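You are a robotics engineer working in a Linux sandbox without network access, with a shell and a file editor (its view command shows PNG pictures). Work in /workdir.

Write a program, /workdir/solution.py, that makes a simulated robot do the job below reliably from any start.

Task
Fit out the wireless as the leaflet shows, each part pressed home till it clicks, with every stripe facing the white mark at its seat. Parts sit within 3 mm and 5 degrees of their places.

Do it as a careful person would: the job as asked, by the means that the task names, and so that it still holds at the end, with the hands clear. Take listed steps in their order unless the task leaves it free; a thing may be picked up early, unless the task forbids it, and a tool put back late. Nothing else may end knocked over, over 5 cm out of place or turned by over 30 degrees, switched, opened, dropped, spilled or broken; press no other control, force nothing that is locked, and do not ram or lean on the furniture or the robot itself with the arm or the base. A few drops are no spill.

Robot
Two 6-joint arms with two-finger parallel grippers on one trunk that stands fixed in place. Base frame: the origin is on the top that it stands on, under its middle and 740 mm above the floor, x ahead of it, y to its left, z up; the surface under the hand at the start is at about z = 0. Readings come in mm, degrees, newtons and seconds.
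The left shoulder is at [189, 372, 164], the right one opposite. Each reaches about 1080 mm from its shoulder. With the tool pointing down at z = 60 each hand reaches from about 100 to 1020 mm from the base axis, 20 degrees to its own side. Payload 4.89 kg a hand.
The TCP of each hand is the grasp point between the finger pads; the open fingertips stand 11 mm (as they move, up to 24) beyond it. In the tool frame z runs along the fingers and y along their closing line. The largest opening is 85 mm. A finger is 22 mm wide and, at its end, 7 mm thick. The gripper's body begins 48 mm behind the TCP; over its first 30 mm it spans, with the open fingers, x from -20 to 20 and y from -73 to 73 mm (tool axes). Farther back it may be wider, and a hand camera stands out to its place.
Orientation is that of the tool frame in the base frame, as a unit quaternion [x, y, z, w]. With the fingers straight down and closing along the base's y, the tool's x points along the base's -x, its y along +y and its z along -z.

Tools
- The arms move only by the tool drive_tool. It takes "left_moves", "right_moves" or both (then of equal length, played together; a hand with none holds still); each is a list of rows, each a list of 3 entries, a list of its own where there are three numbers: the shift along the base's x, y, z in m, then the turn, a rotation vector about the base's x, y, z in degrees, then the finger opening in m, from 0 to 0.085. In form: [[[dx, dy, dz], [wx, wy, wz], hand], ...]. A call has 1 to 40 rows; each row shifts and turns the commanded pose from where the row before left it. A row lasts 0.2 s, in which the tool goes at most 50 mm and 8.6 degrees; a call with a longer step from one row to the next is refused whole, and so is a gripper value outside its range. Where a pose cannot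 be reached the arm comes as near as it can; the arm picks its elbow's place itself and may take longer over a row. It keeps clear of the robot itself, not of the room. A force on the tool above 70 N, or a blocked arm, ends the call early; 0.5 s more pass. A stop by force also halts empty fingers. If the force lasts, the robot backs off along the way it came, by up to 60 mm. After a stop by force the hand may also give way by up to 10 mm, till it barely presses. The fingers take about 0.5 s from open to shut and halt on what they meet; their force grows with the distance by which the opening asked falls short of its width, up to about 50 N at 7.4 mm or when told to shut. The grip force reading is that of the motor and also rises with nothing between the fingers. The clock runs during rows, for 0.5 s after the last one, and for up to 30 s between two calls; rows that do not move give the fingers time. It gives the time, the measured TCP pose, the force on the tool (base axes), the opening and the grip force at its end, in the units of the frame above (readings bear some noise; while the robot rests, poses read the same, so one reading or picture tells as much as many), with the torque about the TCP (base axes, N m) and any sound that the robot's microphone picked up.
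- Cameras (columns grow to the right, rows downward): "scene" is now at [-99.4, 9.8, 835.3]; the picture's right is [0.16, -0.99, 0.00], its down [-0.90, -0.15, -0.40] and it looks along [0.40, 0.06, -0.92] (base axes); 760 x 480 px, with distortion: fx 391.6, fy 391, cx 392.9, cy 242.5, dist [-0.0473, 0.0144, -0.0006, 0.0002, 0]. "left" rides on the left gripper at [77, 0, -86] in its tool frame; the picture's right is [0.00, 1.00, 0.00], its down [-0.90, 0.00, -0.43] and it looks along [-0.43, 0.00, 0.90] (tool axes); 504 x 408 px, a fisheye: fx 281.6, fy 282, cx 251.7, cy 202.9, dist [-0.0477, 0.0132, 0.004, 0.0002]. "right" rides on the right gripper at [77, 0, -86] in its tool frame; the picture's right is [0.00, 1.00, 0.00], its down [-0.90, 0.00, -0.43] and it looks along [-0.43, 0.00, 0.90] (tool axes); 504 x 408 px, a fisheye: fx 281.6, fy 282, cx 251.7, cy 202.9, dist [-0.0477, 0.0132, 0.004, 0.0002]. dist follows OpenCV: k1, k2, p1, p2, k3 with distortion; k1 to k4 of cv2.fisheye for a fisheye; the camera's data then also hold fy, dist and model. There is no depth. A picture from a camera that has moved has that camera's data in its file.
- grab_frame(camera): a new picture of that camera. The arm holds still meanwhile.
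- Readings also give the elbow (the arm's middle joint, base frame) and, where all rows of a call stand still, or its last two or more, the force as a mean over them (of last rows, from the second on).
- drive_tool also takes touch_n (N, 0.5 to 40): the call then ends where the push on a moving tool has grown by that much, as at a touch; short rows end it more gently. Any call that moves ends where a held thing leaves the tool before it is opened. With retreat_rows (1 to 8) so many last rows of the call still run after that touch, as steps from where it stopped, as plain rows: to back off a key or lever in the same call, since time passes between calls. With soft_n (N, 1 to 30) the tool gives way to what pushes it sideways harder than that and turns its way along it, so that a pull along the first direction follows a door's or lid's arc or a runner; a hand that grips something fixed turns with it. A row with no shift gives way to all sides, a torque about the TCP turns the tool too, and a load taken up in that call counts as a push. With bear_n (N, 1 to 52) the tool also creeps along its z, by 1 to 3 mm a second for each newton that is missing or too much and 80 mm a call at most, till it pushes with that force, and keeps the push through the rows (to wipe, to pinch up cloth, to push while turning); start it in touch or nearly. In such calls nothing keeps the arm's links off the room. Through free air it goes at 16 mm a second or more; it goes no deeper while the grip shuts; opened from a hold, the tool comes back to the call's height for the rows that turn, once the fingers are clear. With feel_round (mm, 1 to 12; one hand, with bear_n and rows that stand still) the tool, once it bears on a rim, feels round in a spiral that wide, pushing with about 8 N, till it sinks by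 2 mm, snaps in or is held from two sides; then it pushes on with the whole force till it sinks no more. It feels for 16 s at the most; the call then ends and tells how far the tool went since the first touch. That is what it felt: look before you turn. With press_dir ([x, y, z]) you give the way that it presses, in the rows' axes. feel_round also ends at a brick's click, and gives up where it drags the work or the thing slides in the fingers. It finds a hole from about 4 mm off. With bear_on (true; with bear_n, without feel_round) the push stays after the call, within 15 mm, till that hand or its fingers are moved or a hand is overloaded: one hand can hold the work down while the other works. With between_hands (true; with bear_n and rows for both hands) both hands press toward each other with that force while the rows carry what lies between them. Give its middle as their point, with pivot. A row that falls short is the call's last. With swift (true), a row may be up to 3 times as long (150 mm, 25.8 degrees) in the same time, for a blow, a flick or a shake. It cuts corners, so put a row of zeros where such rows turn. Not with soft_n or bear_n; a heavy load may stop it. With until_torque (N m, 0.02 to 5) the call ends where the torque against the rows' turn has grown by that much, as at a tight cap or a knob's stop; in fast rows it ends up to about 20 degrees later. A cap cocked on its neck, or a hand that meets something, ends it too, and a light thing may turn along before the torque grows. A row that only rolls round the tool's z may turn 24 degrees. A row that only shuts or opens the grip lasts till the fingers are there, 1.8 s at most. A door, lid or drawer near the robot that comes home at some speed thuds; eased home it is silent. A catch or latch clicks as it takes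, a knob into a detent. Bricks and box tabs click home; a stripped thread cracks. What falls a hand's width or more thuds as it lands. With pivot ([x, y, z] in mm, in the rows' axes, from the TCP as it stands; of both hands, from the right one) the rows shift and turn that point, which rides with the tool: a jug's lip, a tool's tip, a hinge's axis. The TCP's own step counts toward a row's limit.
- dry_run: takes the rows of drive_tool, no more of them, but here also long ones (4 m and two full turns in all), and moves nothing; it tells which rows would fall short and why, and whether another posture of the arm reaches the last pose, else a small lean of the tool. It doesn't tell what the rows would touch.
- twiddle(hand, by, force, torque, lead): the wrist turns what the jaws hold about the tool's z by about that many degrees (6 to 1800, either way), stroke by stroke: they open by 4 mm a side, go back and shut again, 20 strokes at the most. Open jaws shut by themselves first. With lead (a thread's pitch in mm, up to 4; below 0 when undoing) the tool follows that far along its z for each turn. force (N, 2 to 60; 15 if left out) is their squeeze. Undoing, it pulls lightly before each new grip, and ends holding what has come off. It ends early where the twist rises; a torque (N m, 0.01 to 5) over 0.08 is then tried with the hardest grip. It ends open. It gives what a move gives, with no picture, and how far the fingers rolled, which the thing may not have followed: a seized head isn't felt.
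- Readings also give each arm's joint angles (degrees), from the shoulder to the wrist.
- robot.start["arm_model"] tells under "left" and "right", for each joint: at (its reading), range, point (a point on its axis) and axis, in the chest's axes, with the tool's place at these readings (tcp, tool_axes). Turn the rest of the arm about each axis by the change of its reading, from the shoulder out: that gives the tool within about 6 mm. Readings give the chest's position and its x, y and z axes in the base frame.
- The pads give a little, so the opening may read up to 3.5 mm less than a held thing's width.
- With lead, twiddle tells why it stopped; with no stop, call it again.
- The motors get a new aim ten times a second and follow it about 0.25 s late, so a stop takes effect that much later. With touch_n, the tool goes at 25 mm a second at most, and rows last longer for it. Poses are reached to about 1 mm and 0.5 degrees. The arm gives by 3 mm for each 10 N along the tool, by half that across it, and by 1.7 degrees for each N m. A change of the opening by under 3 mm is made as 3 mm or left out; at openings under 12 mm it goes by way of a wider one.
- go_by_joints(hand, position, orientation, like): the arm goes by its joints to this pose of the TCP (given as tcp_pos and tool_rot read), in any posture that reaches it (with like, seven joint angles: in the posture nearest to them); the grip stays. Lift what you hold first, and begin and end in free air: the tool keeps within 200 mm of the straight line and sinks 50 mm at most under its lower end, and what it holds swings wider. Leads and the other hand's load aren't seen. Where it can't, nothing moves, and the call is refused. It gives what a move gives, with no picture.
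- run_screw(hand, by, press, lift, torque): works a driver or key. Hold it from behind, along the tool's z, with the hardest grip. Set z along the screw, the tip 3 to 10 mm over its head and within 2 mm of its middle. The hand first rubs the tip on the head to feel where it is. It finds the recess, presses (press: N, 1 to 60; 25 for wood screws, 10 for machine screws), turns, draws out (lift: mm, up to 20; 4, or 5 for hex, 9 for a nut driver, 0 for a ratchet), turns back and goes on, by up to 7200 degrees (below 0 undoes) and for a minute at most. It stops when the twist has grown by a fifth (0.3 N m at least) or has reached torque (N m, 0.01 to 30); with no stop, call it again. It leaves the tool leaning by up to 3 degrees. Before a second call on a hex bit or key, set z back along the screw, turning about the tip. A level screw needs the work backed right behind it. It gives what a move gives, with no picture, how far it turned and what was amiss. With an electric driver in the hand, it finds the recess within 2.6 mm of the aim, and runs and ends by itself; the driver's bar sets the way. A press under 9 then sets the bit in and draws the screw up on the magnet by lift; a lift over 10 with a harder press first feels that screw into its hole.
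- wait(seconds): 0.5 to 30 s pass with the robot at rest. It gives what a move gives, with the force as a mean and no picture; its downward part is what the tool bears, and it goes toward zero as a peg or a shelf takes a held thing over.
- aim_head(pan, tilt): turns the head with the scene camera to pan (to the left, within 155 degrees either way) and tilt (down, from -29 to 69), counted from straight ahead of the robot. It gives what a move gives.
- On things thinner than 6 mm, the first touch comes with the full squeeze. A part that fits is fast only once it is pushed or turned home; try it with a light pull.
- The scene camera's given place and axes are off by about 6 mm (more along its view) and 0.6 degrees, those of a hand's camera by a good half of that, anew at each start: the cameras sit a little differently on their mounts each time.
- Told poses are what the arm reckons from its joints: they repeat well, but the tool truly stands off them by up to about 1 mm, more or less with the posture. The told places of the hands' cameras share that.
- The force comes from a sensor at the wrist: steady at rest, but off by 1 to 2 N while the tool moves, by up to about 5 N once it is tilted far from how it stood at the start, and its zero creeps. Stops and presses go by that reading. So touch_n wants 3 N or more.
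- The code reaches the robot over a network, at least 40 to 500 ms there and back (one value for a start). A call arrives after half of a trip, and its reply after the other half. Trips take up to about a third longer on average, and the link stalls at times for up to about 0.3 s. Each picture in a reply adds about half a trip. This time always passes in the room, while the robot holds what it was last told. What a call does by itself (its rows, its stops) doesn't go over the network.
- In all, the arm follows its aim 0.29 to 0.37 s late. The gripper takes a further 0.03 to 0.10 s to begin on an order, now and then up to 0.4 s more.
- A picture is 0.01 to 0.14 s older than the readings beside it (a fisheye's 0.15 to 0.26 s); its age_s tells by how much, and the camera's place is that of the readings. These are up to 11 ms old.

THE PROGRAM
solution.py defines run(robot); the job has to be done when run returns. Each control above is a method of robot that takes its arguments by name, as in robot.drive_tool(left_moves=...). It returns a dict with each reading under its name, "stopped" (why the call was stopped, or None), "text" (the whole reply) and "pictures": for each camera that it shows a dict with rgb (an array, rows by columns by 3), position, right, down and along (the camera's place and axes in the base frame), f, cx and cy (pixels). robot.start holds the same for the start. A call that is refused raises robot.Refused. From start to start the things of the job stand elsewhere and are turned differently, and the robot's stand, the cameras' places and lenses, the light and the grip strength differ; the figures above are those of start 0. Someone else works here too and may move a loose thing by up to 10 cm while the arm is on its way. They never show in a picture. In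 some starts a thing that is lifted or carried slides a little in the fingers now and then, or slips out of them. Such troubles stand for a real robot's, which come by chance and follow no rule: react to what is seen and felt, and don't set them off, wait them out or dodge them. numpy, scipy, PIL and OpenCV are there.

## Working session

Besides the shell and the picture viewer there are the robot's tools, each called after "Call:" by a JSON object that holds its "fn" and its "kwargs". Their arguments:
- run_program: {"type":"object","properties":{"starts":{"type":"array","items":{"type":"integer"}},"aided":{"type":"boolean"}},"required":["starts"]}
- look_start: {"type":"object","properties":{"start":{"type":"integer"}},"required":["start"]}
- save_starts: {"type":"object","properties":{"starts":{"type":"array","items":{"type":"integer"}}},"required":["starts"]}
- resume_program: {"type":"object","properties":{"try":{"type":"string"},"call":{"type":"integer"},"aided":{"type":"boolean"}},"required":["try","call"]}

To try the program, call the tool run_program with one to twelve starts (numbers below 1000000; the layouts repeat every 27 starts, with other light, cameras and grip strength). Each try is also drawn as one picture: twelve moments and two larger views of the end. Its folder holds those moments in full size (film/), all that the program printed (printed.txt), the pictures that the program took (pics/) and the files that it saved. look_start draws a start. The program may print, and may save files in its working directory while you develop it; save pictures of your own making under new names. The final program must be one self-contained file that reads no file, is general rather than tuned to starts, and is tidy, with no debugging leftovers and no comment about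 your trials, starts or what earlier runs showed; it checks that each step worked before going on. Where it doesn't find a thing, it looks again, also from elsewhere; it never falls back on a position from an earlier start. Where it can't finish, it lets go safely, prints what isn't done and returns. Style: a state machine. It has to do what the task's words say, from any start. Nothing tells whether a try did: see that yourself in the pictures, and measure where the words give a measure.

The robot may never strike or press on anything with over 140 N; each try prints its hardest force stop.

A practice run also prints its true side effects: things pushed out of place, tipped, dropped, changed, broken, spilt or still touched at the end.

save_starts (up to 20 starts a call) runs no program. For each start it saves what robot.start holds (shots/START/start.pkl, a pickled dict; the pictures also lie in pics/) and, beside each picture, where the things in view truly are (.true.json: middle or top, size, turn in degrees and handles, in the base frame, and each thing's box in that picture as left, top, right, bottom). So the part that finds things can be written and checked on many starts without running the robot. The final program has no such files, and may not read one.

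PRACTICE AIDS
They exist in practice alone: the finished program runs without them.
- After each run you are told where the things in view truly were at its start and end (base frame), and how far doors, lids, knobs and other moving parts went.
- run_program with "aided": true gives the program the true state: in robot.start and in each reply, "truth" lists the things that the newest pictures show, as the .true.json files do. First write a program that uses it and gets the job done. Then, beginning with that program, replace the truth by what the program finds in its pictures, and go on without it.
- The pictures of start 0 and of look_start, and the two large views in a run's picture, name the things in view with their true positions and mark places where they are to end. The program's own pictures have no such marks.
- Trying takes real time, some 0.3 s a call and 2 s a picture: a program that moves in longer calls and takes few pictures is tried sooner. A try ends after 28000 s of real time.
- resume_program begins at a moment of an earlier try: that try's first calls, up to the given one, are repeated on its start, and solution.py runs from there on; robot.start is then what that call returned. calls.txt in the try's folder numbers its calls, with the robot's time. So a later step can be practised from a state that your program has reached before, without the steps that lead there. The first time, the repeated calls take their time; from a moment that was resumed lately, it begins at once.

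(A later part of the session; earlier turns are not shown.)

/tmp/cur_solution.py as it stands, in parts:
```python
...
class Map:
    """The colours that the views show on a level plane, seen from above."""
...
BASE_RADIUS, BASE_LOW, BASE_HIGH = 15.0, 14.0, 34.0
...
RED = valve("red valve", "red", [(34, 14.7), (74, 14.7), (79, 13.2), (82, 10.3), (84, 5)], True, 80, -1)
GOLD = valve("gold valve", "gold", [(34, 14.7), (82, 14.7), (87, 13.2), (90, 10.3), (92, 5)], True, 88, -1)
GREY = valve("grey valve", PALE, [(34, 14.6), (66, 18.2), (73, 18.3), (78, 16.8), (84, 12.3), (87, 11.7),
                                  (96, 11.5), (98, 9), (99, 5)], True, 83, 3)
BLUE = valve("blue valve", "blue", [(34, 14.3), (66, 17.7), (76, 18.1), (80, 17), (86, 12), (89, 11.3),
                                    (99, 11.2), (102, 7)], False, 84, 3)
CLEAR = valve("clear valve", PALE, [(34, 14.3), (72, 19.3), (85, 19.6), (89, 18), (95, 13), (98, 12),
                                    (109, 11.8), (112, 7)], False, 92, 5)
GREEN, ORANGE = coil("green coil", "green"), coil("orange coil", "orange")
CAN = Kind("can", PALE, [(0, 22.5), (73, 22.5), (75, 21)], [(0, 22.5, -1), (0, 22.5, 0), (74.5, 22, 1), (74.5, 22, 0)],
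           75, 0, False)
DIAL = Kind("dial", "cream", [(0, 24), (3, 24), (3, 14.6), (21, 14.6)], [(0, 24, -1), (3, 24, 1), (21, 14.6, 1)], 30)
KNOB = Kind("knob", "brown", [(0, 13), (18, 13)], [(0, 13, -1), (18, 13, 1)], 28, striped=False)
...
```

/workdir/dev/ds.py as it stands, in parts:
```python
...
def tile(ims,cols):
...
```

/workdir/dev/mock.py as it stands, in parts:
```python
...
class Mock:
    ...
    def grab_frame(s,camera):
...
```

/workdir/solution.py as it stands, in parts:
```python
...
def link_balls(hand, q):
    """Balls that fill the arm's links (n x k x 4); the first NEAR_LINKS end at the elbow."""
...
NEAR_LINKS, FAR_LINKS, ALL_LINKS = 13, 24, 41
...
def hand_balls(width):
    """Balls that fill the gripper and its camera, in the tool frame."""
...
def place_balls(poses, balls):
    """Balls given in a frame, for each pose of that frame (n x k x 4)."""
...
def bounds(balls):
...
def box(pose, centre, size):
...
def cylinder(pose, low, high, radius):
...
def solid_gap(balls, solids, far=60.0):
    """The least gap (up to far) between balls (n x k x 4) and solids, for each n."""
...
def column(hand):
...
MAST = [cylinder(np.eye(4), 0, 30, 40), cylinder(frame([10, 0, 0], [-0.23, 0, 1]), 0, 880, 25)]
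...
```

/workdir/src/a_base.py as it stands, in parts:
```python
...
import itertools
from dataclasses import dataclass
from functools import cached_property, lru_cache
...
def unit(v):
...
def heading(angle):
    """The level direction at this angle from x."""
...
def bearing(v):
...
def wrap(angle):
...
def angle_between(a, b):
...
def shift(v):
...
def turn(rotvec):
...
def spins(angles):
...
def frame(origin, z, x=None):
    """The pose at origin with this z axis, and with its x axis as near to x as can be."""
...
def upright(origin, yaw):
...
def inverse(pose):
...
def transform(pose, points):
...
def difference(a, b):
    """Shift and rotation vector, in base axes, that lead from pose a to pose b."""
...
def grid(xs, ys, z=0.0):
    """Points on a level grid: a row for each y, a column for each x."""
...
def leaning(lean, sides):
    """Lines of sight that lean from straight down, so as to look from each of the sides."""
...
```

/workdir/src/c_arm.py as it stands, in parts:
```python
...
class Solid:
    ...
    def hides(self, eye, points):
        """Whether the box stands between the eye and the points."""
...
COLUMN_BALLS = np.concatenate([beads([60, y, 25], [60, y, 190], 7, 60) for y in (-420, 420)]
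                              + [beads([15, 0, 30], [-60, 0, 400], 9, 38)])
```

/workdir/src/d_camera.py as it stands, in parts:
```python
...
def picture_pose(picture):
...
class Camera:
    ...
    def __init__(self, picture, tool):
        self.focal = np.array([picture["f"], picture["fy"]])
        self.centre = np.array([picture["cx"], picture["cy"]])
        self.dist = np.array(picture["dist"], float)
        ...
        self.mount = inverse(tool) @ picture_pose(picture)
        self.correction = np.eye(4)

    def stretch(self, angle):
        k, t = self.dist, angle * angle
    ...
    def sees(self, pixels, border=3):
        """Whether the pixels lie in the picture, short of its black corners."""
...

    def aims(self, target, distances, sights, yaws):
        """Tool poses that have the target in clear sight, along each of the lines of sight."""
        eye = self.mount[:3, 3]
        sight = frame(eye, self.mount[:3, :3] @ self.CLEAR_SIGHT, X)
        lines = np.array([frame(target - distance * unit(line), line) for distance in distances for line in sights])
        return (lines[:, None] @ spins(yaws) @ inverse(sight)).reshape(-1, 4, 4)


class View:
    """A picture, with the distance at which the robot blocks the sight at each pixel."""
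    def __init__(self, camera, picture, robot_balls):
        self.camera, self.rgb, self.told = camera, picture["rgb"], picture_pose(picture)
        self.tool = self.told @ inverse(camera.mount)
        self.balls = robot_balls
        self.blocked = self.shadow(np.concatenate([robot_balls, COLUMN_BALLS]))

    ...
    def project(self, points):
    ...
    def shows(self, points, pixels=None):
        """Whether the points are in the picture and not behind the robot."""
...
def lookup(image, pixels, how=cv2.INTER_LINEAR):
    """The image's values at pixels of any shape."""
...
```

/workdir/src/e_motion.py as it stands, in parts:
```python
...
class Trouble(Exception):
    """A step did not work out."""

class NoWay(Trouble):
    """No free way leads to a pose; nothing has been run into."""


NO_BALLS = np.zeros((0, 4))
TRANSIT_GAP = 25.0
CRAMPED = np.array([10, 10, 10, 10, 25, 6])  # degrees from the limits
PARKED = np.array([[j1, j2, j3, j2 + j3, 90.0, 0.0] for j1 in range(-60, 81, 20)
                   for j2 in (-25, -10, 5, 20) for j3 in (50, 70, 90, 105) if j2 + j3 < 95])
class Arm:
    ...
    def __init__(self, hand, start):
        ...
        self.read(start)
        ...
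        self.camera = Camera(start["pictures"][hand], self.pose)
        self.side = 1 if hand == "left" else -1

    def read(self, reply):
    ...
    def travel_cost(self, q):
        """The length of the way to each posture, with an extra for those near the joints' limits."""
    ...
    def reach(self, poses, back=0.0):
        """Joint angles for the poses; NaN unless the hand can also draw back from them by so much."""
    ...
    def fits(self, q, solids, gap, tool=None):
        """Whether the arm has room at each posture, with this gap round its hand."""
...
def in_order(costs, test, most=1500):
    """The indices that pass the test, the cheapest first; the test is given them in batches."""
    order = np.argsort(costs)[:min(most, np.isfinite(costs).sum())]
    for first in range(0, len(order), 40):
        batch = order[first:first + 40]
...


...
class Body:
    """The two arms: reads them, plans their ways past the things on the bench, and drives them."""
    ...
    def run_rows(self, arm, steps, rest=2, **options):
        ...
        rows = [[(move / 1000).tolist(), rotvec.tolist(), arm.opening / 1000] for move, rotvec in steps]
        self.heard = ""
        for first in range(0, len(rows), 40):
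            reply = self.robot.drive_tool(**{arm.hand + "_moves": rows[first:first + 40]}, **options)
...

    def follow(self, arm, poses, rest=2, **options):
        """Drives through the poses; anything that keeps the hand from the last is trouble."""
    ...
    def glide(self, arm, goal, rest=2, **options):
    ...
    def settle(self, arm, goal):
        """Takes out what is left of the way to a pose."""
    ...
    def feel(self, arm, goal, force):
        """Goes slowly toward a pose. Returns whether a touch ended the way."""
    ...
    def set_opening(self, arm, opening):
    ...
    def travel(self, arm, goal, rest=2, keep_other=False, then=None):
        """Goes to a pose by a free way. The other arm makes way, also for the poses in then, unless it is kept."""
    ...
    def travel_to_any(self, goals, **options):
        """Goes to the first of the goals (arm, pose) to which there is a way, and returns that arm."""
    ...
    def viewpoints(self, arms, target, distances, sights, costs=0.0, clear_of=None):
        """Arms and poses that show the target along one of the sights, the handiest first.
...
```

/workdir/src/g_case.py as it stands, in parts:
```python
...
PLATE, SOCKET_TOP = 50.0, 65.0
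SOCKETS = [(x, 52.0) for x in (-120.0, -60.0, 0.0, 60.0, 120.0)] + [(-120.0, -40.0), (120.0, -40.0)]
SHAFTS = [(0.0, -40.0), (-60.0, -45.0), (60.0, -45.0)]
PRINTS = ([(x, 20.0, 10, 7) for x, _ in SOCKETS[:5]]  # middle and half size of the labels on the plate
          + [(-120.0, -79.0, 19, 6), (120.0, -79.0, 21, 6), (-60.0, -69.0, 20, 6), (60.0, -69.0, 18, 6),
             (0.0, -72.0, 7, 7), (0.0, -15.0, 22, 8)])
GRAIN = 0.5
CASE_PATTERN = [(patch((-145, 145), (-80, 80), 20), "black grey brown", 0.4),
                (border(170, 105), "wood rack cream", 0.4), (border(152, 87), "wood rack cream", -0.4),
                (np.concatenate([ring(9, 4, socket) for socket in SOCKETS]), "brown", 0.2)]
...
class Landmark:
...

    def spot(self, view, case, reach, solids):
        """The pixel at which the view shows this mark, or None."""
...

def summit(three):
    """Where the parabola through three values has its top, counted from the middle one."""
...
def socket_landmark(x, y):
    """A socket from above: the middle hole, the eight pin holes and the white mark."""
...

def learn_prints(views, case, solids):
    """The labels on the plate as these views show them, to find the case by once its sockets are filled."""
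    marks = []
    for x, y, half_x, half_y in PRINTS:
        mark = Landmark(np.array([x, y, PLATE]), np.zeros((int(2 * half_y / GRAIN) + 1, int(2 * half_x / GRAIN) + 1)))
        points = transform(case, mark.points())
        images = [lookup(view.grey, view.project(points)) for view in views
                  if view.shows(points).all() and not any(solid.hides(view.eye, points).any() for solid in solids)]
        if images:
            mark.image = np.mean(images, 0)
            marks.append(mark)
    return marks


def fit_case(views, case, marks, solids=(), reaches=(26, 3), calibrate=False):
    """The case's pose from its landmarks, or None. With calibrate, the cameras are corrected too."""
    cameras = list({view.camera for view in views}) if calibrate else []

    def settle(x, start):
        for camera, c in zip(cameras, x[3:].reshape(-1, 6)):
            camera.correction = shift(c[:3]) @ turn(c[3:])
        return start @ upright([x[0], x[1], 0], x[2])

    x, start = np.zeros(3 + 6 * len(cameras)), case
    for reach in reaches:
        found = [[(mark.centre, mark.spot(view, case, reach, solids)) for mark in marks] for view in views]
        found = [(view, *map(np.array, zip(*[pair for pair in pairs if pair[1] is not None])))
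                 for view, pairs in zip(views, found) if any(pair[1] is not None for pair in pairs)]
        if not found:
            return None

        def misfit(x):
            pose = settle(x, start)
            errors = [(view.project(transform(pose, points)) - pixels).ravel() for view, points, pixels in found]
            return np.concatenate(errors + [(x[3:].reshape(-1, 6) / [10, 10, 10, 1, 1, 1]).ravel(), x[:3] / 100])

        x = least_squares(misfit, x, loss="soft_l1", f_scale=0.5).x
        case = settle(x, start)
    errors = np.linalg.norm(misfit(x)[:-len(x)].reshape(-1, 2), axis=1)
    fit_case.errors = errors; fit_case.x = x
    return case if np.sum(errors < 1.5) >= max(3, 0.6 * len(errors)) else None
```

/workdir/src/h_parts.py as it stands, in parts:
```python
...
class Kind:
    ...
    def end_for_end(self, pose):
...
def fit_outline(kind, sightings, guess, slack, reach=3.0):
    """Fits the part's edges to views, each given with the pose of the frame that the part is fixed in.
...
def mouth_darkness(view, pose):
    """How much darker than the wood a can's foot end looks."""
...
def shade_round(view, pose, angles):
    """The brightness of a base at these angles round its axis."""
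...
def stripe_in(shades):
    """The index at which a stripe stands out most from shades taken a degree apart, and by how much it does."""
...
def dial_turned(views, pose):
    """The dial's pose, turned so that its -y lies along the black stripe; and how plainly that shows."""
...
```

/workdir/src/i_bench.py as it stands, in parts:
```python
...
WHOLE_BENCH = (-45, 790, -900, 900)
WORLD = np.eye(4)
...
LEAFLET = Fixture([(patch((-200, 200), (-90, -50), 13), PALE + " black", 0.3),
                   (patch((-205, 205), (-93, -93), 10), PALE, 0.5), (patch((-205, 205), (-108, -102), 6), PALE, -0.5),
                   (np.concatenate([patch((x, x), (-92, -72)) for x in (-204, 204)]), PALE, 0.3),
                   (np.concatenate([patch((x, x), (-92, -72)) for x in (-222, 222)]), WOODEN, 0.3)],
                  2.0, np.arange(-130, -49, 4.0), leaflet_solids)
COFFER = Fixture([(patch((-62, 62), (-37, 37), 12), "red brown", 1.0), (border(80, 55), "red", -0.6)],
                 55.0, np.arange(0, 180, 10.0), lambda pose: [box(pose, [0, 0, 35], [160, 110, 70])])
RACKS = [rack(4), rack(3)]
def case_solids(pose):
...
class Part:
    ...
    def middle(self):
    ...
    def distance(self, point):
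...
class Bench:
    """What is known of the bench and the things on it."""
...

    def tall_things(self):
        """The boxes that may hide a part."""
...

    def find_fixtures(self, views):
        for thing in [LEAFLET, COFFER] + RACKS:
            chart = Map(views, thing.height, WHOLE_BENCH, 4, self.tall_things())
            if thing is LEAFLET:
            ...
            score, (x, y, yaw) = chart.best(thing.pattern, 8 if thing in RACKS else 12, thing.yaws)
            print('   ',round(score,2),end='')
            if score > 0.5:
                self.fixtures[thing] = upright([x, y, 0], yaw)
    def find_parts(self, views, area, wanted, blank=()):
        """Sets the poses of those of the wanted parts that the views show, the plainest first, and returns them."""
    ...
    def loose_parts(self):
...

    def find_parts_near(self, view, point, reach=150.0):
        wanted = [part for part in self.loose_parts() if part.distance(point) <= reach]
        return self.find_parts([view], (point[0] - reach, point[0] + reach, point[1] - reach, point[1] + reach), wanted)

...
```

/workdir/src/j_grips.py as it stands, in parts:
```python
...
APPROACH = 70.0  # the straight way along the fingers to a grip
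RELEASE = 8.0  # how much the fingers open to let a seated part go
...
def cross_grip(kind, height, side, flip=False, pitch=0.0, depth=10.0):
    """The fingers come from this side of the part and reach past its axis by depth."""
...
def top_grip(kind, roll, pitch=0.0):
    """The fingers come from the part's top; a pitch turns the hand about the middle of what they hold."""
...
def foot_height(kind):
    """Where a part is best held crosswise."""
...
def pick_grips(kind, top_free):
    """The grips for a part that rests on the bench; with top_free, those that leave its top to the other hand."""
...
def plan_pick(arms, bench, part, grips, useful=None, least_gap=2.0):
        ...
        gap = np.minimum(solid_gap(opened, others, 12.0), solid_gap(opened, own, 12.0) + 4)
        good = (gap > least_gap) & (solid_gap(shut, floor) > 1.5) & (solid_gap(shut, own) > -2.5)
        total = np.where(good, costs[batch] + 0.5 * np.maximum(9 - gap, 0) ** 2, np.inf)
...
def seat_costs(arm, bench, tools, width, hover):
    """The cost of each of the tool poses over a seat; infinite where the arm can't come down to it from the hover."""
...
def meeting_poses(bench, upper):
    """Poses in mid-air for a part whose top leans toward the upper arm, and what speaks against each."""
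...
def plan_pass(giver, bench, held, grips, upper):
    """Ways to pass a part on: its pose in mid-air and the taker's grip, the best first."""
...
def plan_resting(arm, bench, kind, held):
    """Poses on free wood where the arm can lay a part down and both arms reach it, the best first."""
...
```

```bash
cd /workdir && python3 - <<'E'
p='/workdir/src/j_grips.py'; s=open(p).read()
s=s.replace(" & (solid_gap(shut, own) > -2.5)","")
open(p,'w').write(s)
p='/workdir/src/e_motion.py'; s=open(p).read()
s=s.replace('''        self.heard = ""
        for first''','''        for first''')
s=s.replace('''    def follow(self, arm, poses''','''    def clicked(self):
        return "snap" in self.heard or "click" in self.heard

    def follow(self, arm, poses''')
s=s.replace('''        self.side = 1 if hand == "left" else -1
''','''        self.side = 1 if hand == "left" else -1
''')
open(p,'w').write(s)

p='/workdir/src/g_case.py'; s=open(p).read()
a=s.index("    def spot(self"); b=s.index("def summit")
s=s[:a]+'''    def in_sight(self, view, case, solids):
        points = transform(case, self.points()[::6, ::6].reshape(-1, 3))
        steep = angle_between(view.eye - points.mean(0), Z) < 52
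        return steep and view.shows(points).all() and not any(solid.hides(view.eye, points).any() for solid in solids)

    def spot(self, view, case, reach):
        """The pixel at which the view shows this mark, or None."""
        around = lookup(view.grey, view.project(transform(case, self.points(reach))))
        fit = cv2.matchTemplate(around, self.image, cv2.TM_CCOEFF_NORMED)
        row, col = np.unravel_index(fit.argmax(), fit.shape)
        if fit.max() < 0.65 or not (0 < row < len(fit) - 1 and 0 < col < len(fit) - 1):
            return None
        offset = np.array([col + summit(fit[row, col - 1:col + 2]), row + summit(fit[row - 1:row + 2, col]), 0])
        return view.project(transform(case, self.centre + offset * GRAIN - [reach, reach, 0]))


'''+s[b:]
a=s.index("def learn_prints")
s=s[:a]+'''def learn_prints(views, case, solids):
    """The labels on the plate as these views show them, to find the case by once its sockets are filled."""
    marks = []
    for x, y, half_x, half_y in PRINTS:
        mark = Landmark(np.array([x, y, PLATE]), np.zeros((int(2 * half_y / GRAIN) + 1, int(2 * half_x / GRAIN) + 1)))
        points = transform(case, mark.points())
        images = [lookup(view.grey, view.project(points)) for view in views if mark.in_sight(view, case, solids)]
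        if images:
            mark.image = np.median(images, 0)
            marks.append(mark)
    return marks


def fit_case(views, case, marks, solids, reach, calibrate=False):
    """The case's pose from landmarks within reach of where they are expected; None unless most of them agree.

    With calibrate, the seats of the views' cameras are corrected too.
    """
    cameras = list({view.camera for view in views}) if calibrate else []
    slack = np.array([100, 100, 100 if reach > 10 else 0.3] + [10, 10, 10, 1, 1, 1] * len(cameras))
    sought = [(view, mark) for view in views for mark in marks if mark.in_sight(view, case, solids)]
    x, start = np.zeros(len(slack)), case

    def placed(x):
        for camera, seat in zip(cameras, x[3:].reshape(-1, 6)):
            camera.correction = shift(seat[:3]) @ turn(seat[3:])
        return start @ upright([x[0], x[1], 0], x[2])

    def errors(x):
        pose = placed(x)
        return np.array([view.project(transform(pose, point)) - pixel for view, point, pixel in found])

    for window in (reach, 3):
        found = [(view, mark.centre, mark.spot(view, case, window)) for view, mark in sought]
        found = [each for each in found if each[2] is not None]
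        if len(found) < 3:
            return None
        x = least_squares(lambda x: np.append(errors(x), x / slack), x, loss="soft_l1", f_scale=0.5).x
        case = placed(x)
    fit_case.info = (len(sought), np.round(np.sort(np.linalg.norm(errors(x), axis=1)), 1)[-8:])  # DEV
    return case if np.sum(np.linalg.norm(errors(x), axis=1) < 1.8) >= max(3, 0.6 * len(sought)) else None
'''
open(p,'w').write(s)
E
cat > src/k_lookout.py <<'E'


# ---------------------------------------------------------------- looking round

SURVEY_HEIGHT = 370.0
FROM_ABOVE = np.concatenate([[-Z], leaning(15, range(0, 360, 60)), leaning(30, range(30, 360, 60))])
FROM_ABOVE_COSTS = 30 * angle_between(FROM_ABOVE, -Z)


class Lookout:
    """Takes the hand cameras where they are needed, and keeps what is known of the bench up to date."""

    def __init__(self, body, bench):
        self.body, self.bench, self.prints = body, bench, []

    def view_of(self, target, distances, sights=FROM_ABOVE, costs=FROM_ABOVE_COSTS, arms=None):
        goals = self.body.viewpoints(arms or self.body.arms, target, distances, sights, costs)
        return self.body.look(self.body.travel_to_any(goals, rest=3))

    def tour(self):
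        """Views that between them show the whole bench, each taken where it adds most to those before."""
        body, solids = self.body, self.bench.solids()
        cells = grid(np.arange(0, 661, 30), np.arange(-780, 781, 30), 20).reshape(-1, 3)
        need = np.where(np.abs(cells[:, 1]) < 660, 2.0, 0.7)

        def worth(eye):
            return np.clip((55 - angle_between(eye - cells, Z)) / 20, 0, 1)

        views, options = [body.look(arm) for arm in body.arms], []
        for arm, view in zip(body.arms, views):
            need -= np.minimum(need, view.shows(cells) * worth(view.eye))
            dx, dy, dyaw = body.rng.uniform(-1, 1, 3) * [20, 40, 20]
            poses = np.array([frame([x + dx, arm.side * y + dy, SURVEY_HEIGHT], -Z, heading(yaw + dyaw))
                              for x in (160, 250, 340, 430) for y in range(-40, 700, 90) for yaw in range(0, 360, 45)])
            q = arm.reach(poses)
            fingers = View(arm.camera, view.picture, place_balls(arm.pose, hand_balls(arm.width))[0]).blocked < 160
            for i in in_order(arm.travel_cost(q), lambda batch: arm.fits(q[batch], solids, TRANSIT_GAP)):
                eye = poses[i] @ arm.camera.mount
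                links = np.concatenate([link_balls(arm.hand, q[i])[0], COLUMN_BALLS])
                shown = arm.camera.would_show(eye, cells, links, fingers)
                options.append((arm, poses[i], q[i], shown * worth(eye[:3, 3])))
        for _ in range(11):
            gains = [np.minimum(shown, need).sum() / (1 + arm.travel_cost(q) / 2500) for arm, _, q, shown in options]
            if max(gains, default=0) < 15:
                break
            arm, pose, _, _ = options.pop(int(np.argmax(gains)))
            try:
                body.travel(arm, pose)
            except NoWay:
                continue
            views.append(body.look(arm))
            need -= np.minimum(need, views[-1].shows(cells) * worth(views[-1].eye))
        return views

    def calibrate(self):
        """Has each camera look at the sockets, turned three ways, and corrects its seat. Returns the views."""
        body, bench, views = self.body, self.bench, []
        for arm in body.arms:
            goals = list(itertools.islice(body.viewpoints([arm], bench.case[:3, 3] + 60 * Z, [250], FROM_ABOVE, FROM_ABOVE_COSTS), 60))
            for roll in (0, -120, 120):
                goals.sort(key=lambda goal: abs(arm.reach(goal[1])[0, 5] - roll)
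                           + 2 * angle_between(goal[1][:3, :3] @ arm.camera.line_of_sight, -Z))
                views.append(body.look(body.travel_to_any(goals, rest=3)))
        case = fit_case(views, bench.case, [socket_landmark(*socket) for socket in SOCKETS], [], 26, calibrate=True)
        if case is None:
            raise Trouble("the sockets were not made out")
        bench.case, self.prints = case, learn_prints(views, case, case_solids(case)[1:])
        return views

    def landmarks(self):
        """What can be seen of the case's marks, and what may stand in front of them."""
        bench = self.bench
        seated = [part for part in bench.parts if part.seat is not None]
        free = [socket for socket in SOCKETS if not any(np.allclose(part.seat[:2, 3], socket) for part in seated)]
        solids = [solid for part in seated for solid in part.kind.solids(bench.case @ part.seat)]
        solids += [box(bench.case, [x, y, PLATE + 6], [28, 28, 12]) for x, y in SOCKETS]
        return self.prints + [socket_landmark(*socket) for socket in free], solids

    def case_stayed(self, view, held=()):
        """Whether the view shows the case about where it was, or shows too little to tell; its pose is refined."""
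        marks, solids = self.landmarks()
        solids += list(held)
        if sum(mark.in_sight(view, self.bench.case, solids) for mark in marks) < 3:
            return True
        case = fit_case([view], self.bench.case, marks, solids, 6)
        if case is not None:
            self.bench.case = case
        return case is not None

    def find_case_again(self):
        """Finds the case anew, from above, after it was moved."""
        bench = self.bench
        x, y, yaw = *bench.case[:2, 3], bearing(bench.case[:3, 0])
        arms = [arm for arm in self.body.arms if not len(arm.load)]
        for offset in ([0, 0, 0], [-60, 70, 0], [-60, -70, 0]):
            view = self.view_of(np.array([x, y, PLATE]) + offset, [350], arms=arms)
            chart = Map([view], PLATE, (x - 340, x + 340, y - 340, y + 340), 5)
            place = chart.best(CASE_PATTERN, 15, yaw + np.arange(-64, 65, 8))[1]
            before, bench.case = bench.case, upright([place[0], place[1], 0], place[2])
            case = fit_case([view], bench.case, *self.landmarks(), 26)
            bench.case = before if case is None else case
            if case is not None:
                return
        raise Trouble("the case was not found again")

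    def find_mouth(self, can):
        """Looks at a can's ends, and turns its pose so that the open one is its foot."""
        darkness = []
        for end in sorted((can.pose, CAN.end_for_end(can.pose)), key=lambda end: np.linalg.norm(end[:2, 3] - [300, 0])):
            side = bearing(-end[:3, 2]) + np.array([0, -25, 25])
            sights = np.concatenate([leaning(lean, side) for lean in (40, 30, 22)])
            try:
                view = self.view_of(end[:3, 3], [200, 250], sights, np.repeat([0, 300, 900], 3))
            except NoWay:
                continue
            if can not in self.bench.find_parts_near(view, can.middle):
                raise Lost("the can is not where it was")
            end = can.pose if can.pose[:3, 2] @ end[:3, 2] > 0 else CAN.end_for_end(can.pose)
            darkness.append((mouth_darkness(view, end), end))
            if not 0.2 < darkness[-1][0] < 0.9:
                break
        if not darkness:
            raise Trouble("the can's ends can't be looked at")
        dark, end = max(darkness, key=lambda each: each[0])
        can.pose, can.mouth_known = end if dark > 0.45 or len(darkness) > 1 else CAN.end_for_end(end), True
E
cat > src/l_hands.py <<'E'


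# ---------------------------------------------------------------- holding a part

SHOWN_ROLLS = np.array([-120.0, 0.0, 120.0])
SIDE_ANGLES = np.arange(-80.0, 81.0)


@dataclass
class Hold:
    """A part in a hand, with its pose in the tool's frame."""
    arm: Arm
    kind: Kind
    pose: np.ndarray
    width: float
    from_top: bool
    stripe_known: bool = False

    @property
    def place(self):
        return self.arm.pose @ self.pose

    def kept(self):
        return self.arm.opening == 0 and self.arm.width > 0.6 * self.width

    def refit(self, view, slack):
        """Corrects the pose by a view of the part in the hand. Returns whether the view shows it."""
        pose, share = fit_outline(self.kind, [(view, self.arm.pose)], self.pose, slack, reach=4.0)
        if share > 0.3:
            self.pose, self.arm.load = pose, self.kind.balls(pose)
        return share > 0.3


def take(body, arm, kind, grip, from_top):
    """Shuts the hand on a part. Returns the hold, or None if the fingers don't stand at its width."""
    body.set_opening(arm, 0)
    if abs(arm.width - grip.width + 1) > 4:
        return None
    pose = inverse(grip.tool)
    pose[1, 3] = 0
    arm.load = kind.balls(pose)
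    return Hold(arm, kind, pose, arm.width, from_top)


def let_go(body, arm, spare):
    arm.load = NO_BALLS
    body.set_opening(arm, arm.width + spare)


def pass_on(body, hold, grips, to_top):
    """Passes the part to the other hand, which takes it with one of the grips. Returns the new hold."""
    giver, taker, kind = hold.arm, hold.arm.other, hold.kind
    for place, grip in itertools.islice(plan_pass(giver, body.bench, hold.pose, grips, taker if to_top else giver), 5):
        try:
            body.set_opening(taker, grip.opening)
            body.travel(giver, place @ inverse(hold.pose))
            body.travel(taker, place @ grip.tool @ shift(-Z * APPROACH), rest=3, keep_other=True)
            break
        except NoWay:
            continue
    else:
        raise NoWay("the hands can't meet")
    if to_top:
        hold.refit(body.look(giver), (2, 2, 4, 4, 4))
    if not hold.refit(body.look(taker), (1.5, 1.5, 2, 2, 2)):
        raise Trouble(f"the {kind.name} is not seen in the hand")
    goal = hold.place @ grip.tool
    body.glide(taker, goal @ shift(-Z * 50), rest=0)
    if body.feel(taker, goal, 7):
        body.glide(taker, goal @ shift(-Z * APPROACH))
        raise Trouble("the hands touched")
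    body.settle(taker, goal)
    new = take(body, taker, kind, grip, to_top)
    if new is None:
        body.set_opening(taker, grip.opening)
        body.glide(taker, goal @ shift(-Z * APPROACH))
        raise Trouble(f"the other hand did not get the {kind.name}")
    new.stripe_known = hold.stripe_known
    let_go(body, giver, 22)
    return new


def side_sights(bench, place, height):
    """Lines of sight across a held part, with a cost for those that have no plain wood behind it."""
    target = transform(place, Z * height)
    sights = np.concatenate([leaning(lean, range(0, 360, 24)) for lean in (12, 28, 44, 60)])
    across = np.abs(angle_between(sights, place[:3, 2]) - 90)
    sights, across = sights[across < 28], across[across < 28]
    behind = np.stack([target + sights * ((z - target[2]) / sights[:, 2:]) for z in (0, 50)], 1)
    clutter = solid_gap(np.insert(behind, 3, 0, 2), bench.solids()[1:] + column("left") + column("right") + MAST, 50.0)
    return target, sights, 12 * across + 8 * (50 - np.maximum(clutter, 0))


def present(body, hold):
    """Brings a part held by its top before the other hand's camera, where it can be rolled all round."""
    arm, bench, solids = hold.arm, body.bench, body.bench.solids()
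    places, costs = meeting_poses(bench, arm)
    places, costs = np.concatenate([[hold.place], places[::6]]), np.append(-1000.0, costs[::6])
    q = arm.reach(places @ inverse(hold.pose))
    rolls = np.arange(-150, 151, 30)

    def rolled(posture):
        return np.column_stack([np.tile(posture[:5], (len(rolls), 1)), rolls])

    def test(batch):
        return np.array([arm.fits(rolled(q[i]), solids, 15).all() for i in batch])

    for i in itertools.islice(in_order(costs + arm.travel_cost(q), test, 200), 6):
        swept = arm.balls(rolled(q[i]), hand_balls(hold.width))
        swept = np.concatenate([swept[0], swept[1:, -12:].reshape(-1, 4), swept[1:, ALL_LINKS:-12:5].reshape(-1, 4)])
        target, sights, extras = side_sights(bench, places[i], foot_height(hold.kind) + 12)
        goals = list(itertools.islice(body.viewpoints([arm.other], target, [150, 180], sights, extras, swept), 4))
        try:
            if goals and i > 0:
                body.travel(arm, places[i] @ inverse(hold.pose))
            return body.travel_to_any(goals, keep_other=True)
        except NoWay:
            continue
    raise NoWay("the other camera can't get a look at the part")


@dataclass
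class Sighting:
    """A held part as one view shows it: its pose and the eye in the tool's frame, and the shades round its base."""
    pose: np.ndarray
    eye: np.ndarray
    facing: float
    shades: np.ndarray


def sight_held(body, hold, roll):
    body.roll(hold.arm, roll)
    view, tool = body.look(hold.arm.other), hold.arm.pose
    pose, share = max((fit_outline(hold.kind, [(view, tool)], hold.pose @ shift(Z * along), (3, 3, 3, 3, 3), 3.5)
                       for along in (0, -4, 4)), key=lambda fit: fit[1])
    if share < 0.3:
        raise Trouble(f"the {hold.kind.name} is not seen in the hand")
    facing = bearing(transform(inverse(tool @ pose), view.eye))
    return Sighting(pose, transform(inverse(tool), view.eye), facing, shade_round(view, tool @ pose, facing + SIDE_ANGLES))


def agreed_pose(kind, sightings):
    """The pose that sightings from all round agree on, and how far they differ from it at the part's foot.

    Each tells only where the axis lies across its line of sight, and all share an error of the other arm.
    """
    ends, misfits = [], []
    for height in (0.0, kind.hold):
        points = np.array([transform(each.pose, Z * height) for each in sightings])
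        across = unit(np.cross(Z, np.array([each.eye for each in sightings]) - points))[:, :2]
        rows, seen = np.column_stack([across, np.ones(len(points))]), np.sum(across * points[:, :2], 1)
        answer = np.linalg.lstsq(rows, seen, rcond=None)[0]
        ends.append(np.array([*answer[:2], np.median(points[:, 2])]))
        misfits.append(np.abs(rows @ answer - seen).max())
    return frame(ends[0], ends[1] - ends[0], sightings[0].pose[:3, 0]), misfits[0]


def measure(body, hold):
    """Finds how a part sits in the grip on its top, and where its stripe is, while the hand rolls it round."""
    arm, kind = hold.arm, hold.kind
    present(body, hold)
    rolls = SHOWN_ROLLS[::-1] if arm.q[5] > 0 else SHOWN_ROLLS
    sightings = [sight_held(body, hold, roll) for roll in rolls]
    hold.pose = agreed_pose(kind, sightings)[0]
    if kind.striped:
        gloss = np.median([each.shades for each in sightings], 0)
        stripes = [stripe_in(each.shades - gloss) for each in sightings]
        best = int(np.argmax([contrast for _, contrast in stripes]))
        dull = 60 + np.argmin(np.convolve(gloss, np.ones(25), "same")[60:101] + 0.02 * np.abs(np.arange(-20, 21)))
        roll = np.clip(wrap(rolls[best] + stripes[best][0] - dull), -168, 168)
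        sightings.append(sight_held(body, hold, roll))
        index, contrast = stripe_in(np.where(np.abs(SIDE_ANGLES) < 55, sightings[-1].shades, np.nan_to_num(np.inf, posinf=9)))
        expected = stripes[best][0] - wrap(roll - rolls[best])
        print('stripes', np.round(stripes, 2).tolist(), 'expected', round(expected, 1), 'seen', round(index, 1), round(contrast, 2))  # DEV
        if contrast < 0.3 or abs(index - expected) > 12:
            raise Trouble(f"the {kind.name}'s stripe was not made out")
        pose, misfit = agreed_pose(kind, sightings)
        stripe = sightings[-1].pose[:3, :3] @ heading(sightings[-1].facing + SIDE_ANGLES[0] + index)
        hold.pose, hold.stripe_known = frame(pose[:3, 3], pose[:3, 2], np.cross(pose[:3, 2], stripe)), True
        print('misfit', round(misfit, 2))  # DEV
    arm.load = kind.balls(hold.pose)
E
cat > src/m_job.py <<'E'


# ---------------------------------------------------------------- the job

@dataclass
class Step:
    """A part and its seat, as the leaflet shows them."""
    kind: Kind
    place: str
    foot: tuple  # where the part's foot ends, in the case's frame
    entry: float  # how far above that it first meets its seat

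    @property
    def seat(self):
        return shift(self.foot)


def plug_step(kind, place, socket):
    return Step(kind, place, (*SOCKETS[socket], SOCKET_TOP - BASE_LOW), BASE_LOW)


STEPS = [plug_step(RED, "V1", 0), plug_step(GOLD, "V2", 1), plug_step(GREY, "V3", 2),
         plug_step(BLUE, "V5", 4), plug_step(CLEAR, "V4", 3),
         plug_step(GREEN, "LONG", 5), plug_step(ORANGE, "MEDIUM", 6),
         Step(CAN, "LONG", (*SOCKETS[5], PLATE), 67), Step(CAN, "MEDIUM", (*SOCKETS[6], PLATE), 67),
         Step(DIAL, "its shaft", (*SHAFTS[0], 54), 12),
         Step(KNOB, "VOLUME", (*SHAFTS[1], 54), 12), Step(KNOB, "TONE", (*SHAFTS[2], 54), 12)]
MOST_TROUBLES = 7  # for one step
HARDEST_PUSH = 54.0


class Job:
    """The state machine: each state is a method that returns the next one."""

    def __init__(self, robot):
        self.bench = Bench()
        self.body = Body(robot, self.bench)
        self.lookout = Lookout(self.body, self.bench)
        self.bench.parts = [Part(step.kind) for step in STEPS]
        self.to_do, self.undone = list(STEPS), []
        self.step = self.part = self.hold = self.arm = None
        self.troubles, self.searches, self.moves, self.empty_places = 0, 0, 0, []

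    def run(self):
        state = self.start
        while state:
            try:
                state = state()
            except (Trouble, self.body.robot.Refused) as trouble:
                print(f"{state.__name__}: {trouble}")
                self.troubles += 1
                if isinstance(trouble, Lost):
                    self.lose_part()
                state = self.finish if self.troubles > MOST_TROUBLES + 3 else self.recover

    # -- getting to know the bench

    def start(self):
        for arm in self.body.arms:
            self.bench.make_room_for(arm.balls()[0])
            self.body.glide(arm, shift(Z * (SURVEY_HEIGHT - arm.pose[2, 3])) @ arm.pose)
        return self.survey

    def survey(self):
        bench = self.bench
        views = self.lookout.tour()
        score, (x, y, yaw) = Map(views, PLATE, WHOLE_BENCH, 5).best(CASE_PATTERN, 15, np.arange(0, 360, 8))
        if score < 0.5:
            raise Trouble("the case was not found")
        bench.case = upright([x, y, 0], yaw)
        bench.find_fixtures(views, [LEAFLET])
        bench.unexplored = bench.unexplored[LEAFLET in bench.fixtures:]
        views += self.lookout.calibrate()
        bench.find_fixtures(views, [LEAFLET, COFFER] + RACKS)
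        bench.find_parts(views, WHOLE_BENCH, bench.parts)
        bench.unexplored = bench.unexplored[:-1]
        return self.next_step

    def next_step(self):
        if not self.to_do:
            return self.finish
        self.step = step = self.to_do.pop(0)
        self.troubles, self.searches, self.moves, self.empty_places = 0, 0, 0, []
        if any(other.place == step.place for other in self.undone):
            self.undone.append(step)
            return self.next_step
        seat = transform(self.bench.case, step.foot)
        self.part = min((part for part in self.bench.loose_parts() if part.kind is step.kind),
                        key=lambda part: part.distance(seat) + 2000 * (part.pose is None))
        self.last_seen = seat if self.part.pose is None else self.part.middle
        return self.approach

    def lose_part(self):
        if self.part.pose is not None:
            self.last_seen = self.part.middle
            self.empty_places.append(cylinder(shift(self.last_seen), -30, 30, 25))
        self.part.pose = None

    def search(self):
        """Looks for the part round where it was last seen, and after that all over the bench."""
        bench, self.searches = self.bench, self.searches + 1
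        if self.searches % 2:
            view = self.lookout.view_of(self.last_seen * [1, 1, 0], [330])
            self.check_case(view)
            bench.find_parts_near(view, self.last_seen, 230, self.empty_places)
        else:
            self.raise_hands()
            views = self.lookout.tour()
            self.lookout.find_case_again()
            bench.find_fixtures(views, [LEAFLET, COFFER] + RACKS)
            bench.find_parts(views, WHOLE_BENCH, bench.loose_parts(), self.empty_places)
            self.empty_places = []
        if self.part.pose is None and not self.searches % 2:
            raise Trouble(f"the {self.part.kind.name} was not found")
        return self.approach

    def check_case(self, view):
        """Makes sure of the case's place. Returns whether it is where it was."""
        stayed = self.lookout.case_stayed(view, self.hold.kind.solids(self.hold.place) if self.hold else ())
        if not stayed:
            self.lookout.find_case_again()
        return stayed

    # -- picking up

    @property
    def hover(self):
        """How far above its seat a part clears all that stands on the case."""
        tops = [part.seat[2, 3] + part.kind.length for part in self.bench.parts if part.seat is not None]
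        return max(tops + [SOCKET_TOP + 20]) + 32 - self.step.foot[2]

    def seatings(self, arm, held, width, any_yaw):
        """Tool poses that seat a part which is held so, and the cost of each."""
        tools = self.bench.case @ self.step.seat @ spins(range(0, 360, 10) if any_yaw else [0]) @ inverse(held)
        return tools, seat_costs(arm, self.bench, tools, width, self.hover)

    def can_seat(self, arm, grip, any_yaw):
        return np.isfinite(self.seatings(arm, inverse(grip.tool), grip.width, any_yaw)[1]).any()

    def plan_pick(self):
        """An arm and a grip that lead on to the seat, or else ones that bring the part into the open."""
        kind, arms = self.part.kind, self.body.arms
        if kind.lies:
            givers = [arm for arm in arms if self.can_seat(arm.other, top_grip(kind, 0), True)]
            plan = givers and plan_pick(givers, self.bench, self.part, pick_grips(kind, True))
        else:
            plan = plan_pick(arms, self.bench, self.part, pick_grips(kind, True),
                             lambda arm, grip: self.can_seat(arm, grip, not kind.striped))
        self.only_moving = not plan
        for gap in (2.0, -1.5, -5.0):
            plan = plan or plan_pick(arms, self.bench, self.part, pick_grips(kind, False), least_gap=gap)
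        if not plan:
            raise Lost(f"no grip on the {kind.name}")
        return plan

    def approach(self):
        """Brings a hand over the part, and has a close look at it."""
        body, part = self.body, self.part
        if part.pose is None:
            return self.search
        if part.kind is CAN and not part.mouth_known:
            self.lookout.find_mouth(part)
        self.arm, grip = self.plan_pick()
        goal = part.pose @ grip.tool
        body.set_opening(self.arm, grip.opening)
        body.travel(self.arm, goal @ shift(-Z * APPROACH), rest=3, then=goal)
        if part not in self.bench.find_parts_near(body.look(self.arm), part.middle):
            raise Lost(f"the {part.kind.name} is not where it was")
        return self.grasp

    def grasp(self):
        body, part, kind = self.body, self.part, self.part.kind
        arm, grip = self.plan_pick()
        goal = part.pose @ grip.tool
        above = goal @ shift(-Z * APPROACH)
        move, rotvec = difference(arm.pose, above)
        if arm is not self.arm or np.linalg.norm(move) > 45 or np.linalg.norm(rotvec) > 35 or kind is CAN and not part.mouth_known:
            self.moves += 1
            if self.moves > 3:
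                self.moves = 0
                raise Trouble(f"the {kind.name} is seen at another place each time")
            return self.approach
        body.set_opening(arm, grip.opening)
        body.glide(arm, above)
        body.glide(arm, goal @ shift(-Z * 45), rest=1)
        if body.feel(arm, goal, 6) and np.linalg.norm(arm.pose[:3, 3] - goal[:3, 3]) > 3:
            raise Trouble(f"a finger met something beside the {kind.name}")
        self.hold = take(body, arm, kind, grip, not kind.lies)
        if self.hold is None:
            raise Trouble(f"the fingers missed the {kind.name}")
        self.last_seen, part.pose = part.middle, None
        body.glide(arm, above, rest=3)
        view = body.look(arm)
        if not self.hold.refit(view, (2, 2, 4, 4, 4) if kind.lies else (1.5, 1.5, 0.7, 0.5, 0.5)):
            print(f"the {kind.name} is felt in the hand, but not seen")
        if kind is DIAL:
            self.hold.pose, self.hold.stripe_known = inverse(arm.pose) @ dial_turned([view], self.hold.place)[0], True
        if self.only_moving:
            return self.lay_down
        return self.pass_to_top if kind.lies else self.come_over_seat

    # -- from hand to hand

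    def pass_part(self, grips, to_top):
        giver = self.hold.arm
        self.hold = pass_on(self.body, self.hold, grips, to_top)
        self.body.glide(giver, giver.pose @ shift(-Z * APPROACH), rest=1)

    def pass_to_top(self):
        """The other hand takes the part by its top; if the stripe is known, so that it can seat it."""
        hold = self.hold
        side = bearing(inverse(hold.pose)[:3, 2])
        grips = [top_grip(hold.kind, side + roll) for roll in range(0, 360, 30)]
        for grip, roll in zip(grips, range(0, 360, 30)):
            grip.cost = 4 * abs(np.cos(np.radians(roll)))
        if hold.stripe_known:
            grips = [grip for grip in grips if all(self.can_seat(hold.arm.other, replace(grip, tool=spin @ grip.tool), False)
                                                   for spin in spins((-6, 6)))]
        self.pass_part(grips, True)
        return self.measure

    def pass_back(self):
        kind = self.hold.kind
        self.pass_part([cross_grip(kind, foot_height(kind), side, flip) for side in range(0, 360, 30) for flip in (False, True)], False)
        return self.pass_to_top if self.troubles <= MOST_TROUBLES else self.lay_down

    def measure(self):
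        measure(self.body, self.hold)
        return self.come_over_seat

    def lay_down(self):
        """Lays the part on free wood."""
        body, hold, arm = self.body, self.hold, self.hold.arm
        if hold.from_top and hold.kind.lies:
            return self.pass_back
        places = itertools.islice(plan_resting(arm, self.bench, hold.kind, hold.pose), 6)
        body.travel_to_any((arm, shift(Z * APPROACH) @ place @ inverse(hold.pose)) for place in places)
        body.glide(arm, shift(-Z * (APPROACH - 20)) @ arm.pose, rest=1)
        body.feel(arm, shift(-Z * 26) @ arm.pose, 4)
        self.part.pose, self.part.mouth_known, self.hold = hold.place, False, None
        let_go(body, arm, 16)
        body.glide(arm, arm.pose @ shift(-Z * APPROACH))
        self.troubles += 1
        return self.approach if self.troubles <= MOST_TROUBLES else self.recover

    # -- seating

    def come_over_seat(self):
        body, hold, arm = self.body, self.hold, self.hold.arm
        tools, costs = self.seatings(arm, hold.pose, hold.width, not hold.kind.striped)
        if not np.isfinite(costs).any():
            self.troubles += 1
            return self.pass_back if hold.kind.lies else self.lay_down
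        self.seat_tool = inverse(self.bench.case) @ tools[costs.argmin()]
        body.travel(arm, self.over_seat(self.hover), rest=3, then=self.over_seat(0))
        if not self.check_case(body.look(arm)):
            self.troubles += 1
            return self.come_over_seat if self.troubles <= MOST_TROUBLES else self.recover
        return self.lower

    def over_seat(self, height):
        return shift(Z * height) @ self.bench.case @ self.seat_tool

    def height_over_seat(self):
        return self.hold.arm.pose[2, 3] - self.over_seat(0)[2, 3]

    def lower(self):
        """Lowers the part by feel till it stands in its seat."""
        body, arm, name, entry = self.body, self.hold.arm, self.hold.kind.name, self.step.entry
        if body.feel(arm, self.over_seat(entry + 10), 7):
            raise Trouble(f"the {name} met something above its seat")
        body.run_rows(arm, [], rest=1)
        if not self.lookout.case_stayed(body.look(arm), self.hold.kind.solids(self.hold.place)):
            raise Trouble("the case is not where it was")
        body.settle(arm, self.over_seat(entry + 10))
        body.heard, self.weight = "", arm.force[2]
        body.feel(arm, self.over_seat(-4), 5)
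        print('touch at', round(self.height_over_seat(), 1), arm.force, body.heard)  # DEV
        if self.height_over_seat() > 5 and not body.clicked():
            body.run_rows(arm, [], rest=3, bear_n=12, feel_round=5, press_dir=[0, 0, -1])
            print('felt', round(self.height_over_seat(), 1), np.round(arm.pose[:2, 3] - self.over_seat(0)[:2, 3], 1), arm.force, body.stopped)  # DEV
            if self.height_over_seat() > 5 and not body.clicked():
                raise Trouble(f"the {name} does not go in")
        return self.press

    def press(self):
        """Presses harder and harder till the part clicks, then lets it go."""
        body, arm = self.body, self.hold.arm
        while not body.clicked():
            push = arm.force[2] - self.weight
            if push > HARDEST_PUSH or self.height_over_seat() < -8:
                raise Trouble(f"the {self.hold.kind.name} does not click")
            if not body.run_rows(arm, [(-2.0 * Z, 0 * Z)] * 2, rest=1) and not body.clicked():
                raise Trouble(f"the push was stopped: {body.stopped}")
            print('  push', round(self.height_over_seat(), 1), arm.force, body.heard)  # DEV
        body.run_rows(arm, [(Z * GIVE * max(arm.force[2] - self.weight - 3, 0), 0 * Z)], rest=1)
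        self.part.seat, self.hold = self.step.seat, None
        let_go(body, arm, RELEASE)
        body.glide(arm, shift(Z * 85) @ arm.pose, rest=1)
        return self.inspect

    def inspect(self):
        """Looks at the seated part from the side of its mark."""
        kind, pose = self.part.kind, self.bench.case @ self.part.seat
        front = bearing(-pose[:3, 1]) + np.array([0, -20, 20])
        leans = (50, 40, 30) if kind.lies else (10, 20, 30)
        sights = np.concatenate([leaning(lean, front) for lean in leans])
        view = self.lookout.view_of(transform(pose, Z * min(35, kind.length)), [190, 230], sights, np.repeat([0, 300, 900], 3))
        self.lookout.case_stayed(view)
        pose = self.bench.case @ self.part.seat
        fitted, share = fit_outline(kind, [(view, WORLD)], pose, (1, 1, 3, 1, 1))
        turned = 0.0
        if kind.plugs:
            index, contrast = stripe_in(shade_round(view, fitted, -90 + np.arange(-45.0, 46)))
            turned = index - 45
        elif kind.striped:
            turned = wrap(bearing(dial_turned([view], fitted)[0][:3, 0]) - bearing(pose[:3, 0]))
        print('inspect', kind.name, round(share, 2), np.round((inverse(pose) @ fitted)[:3, 3], 1), round(turned, 1))  # DEV
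        return self.next_step

    # -- when something goes wrong, and at the end

    def raise_hands(self):
        """Draws each hand that stands low back along its fingers, or straight up from the case."""
        for arm in self.body.arms:
            if solid_gap(arm.balls()[:, ALL_LINKS:], self.bench.solids())[0] < TRANSIT_GAP:
                near_case = case_solids(self.bench.case)[0].distance(arm.pose[:3, 3] * [1, 1, 0]) < 0
                self.body.glide(arm, shift(Z * self.hover if near_case else -arm.pose[:3, 2] * APPROACH) @ arm.pose)

    def recover(self):
        body, hold = self.body, self.hold
        body.run_rows(body.left, [], rest=2)
        if hold and not hold.kept():
            self.last_seen, self.hold, self.searches = hold.kind.middle(hold.place), None, 0
        for arm in body.arms:
            if arm.opening == 0 and not (self.hold and self.hold.arm is arm):
                let_go(body, arm, 12 if arm.width > 10 else 40)
        if self.step is None:
            return self.survey if self.troubles <= MOST_TROUBLES else self.finish
        self.raise_hands()
        if self.part.seat is not None:
            return self.next_step
        if self.hold is None:
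            if self.troubles <= MOST_TROUBLES:
                return self.approach
            self.undone.append(self.step)
            return self.next_step
        if self.troubles > MOST_TROUBLES or not hold.kind.lies:
            return self.lay_down
        return self.measure if hold.from_top else self.pass_to_top

    def finish(self):
        """Takes the hands clear and tells what is not done."""
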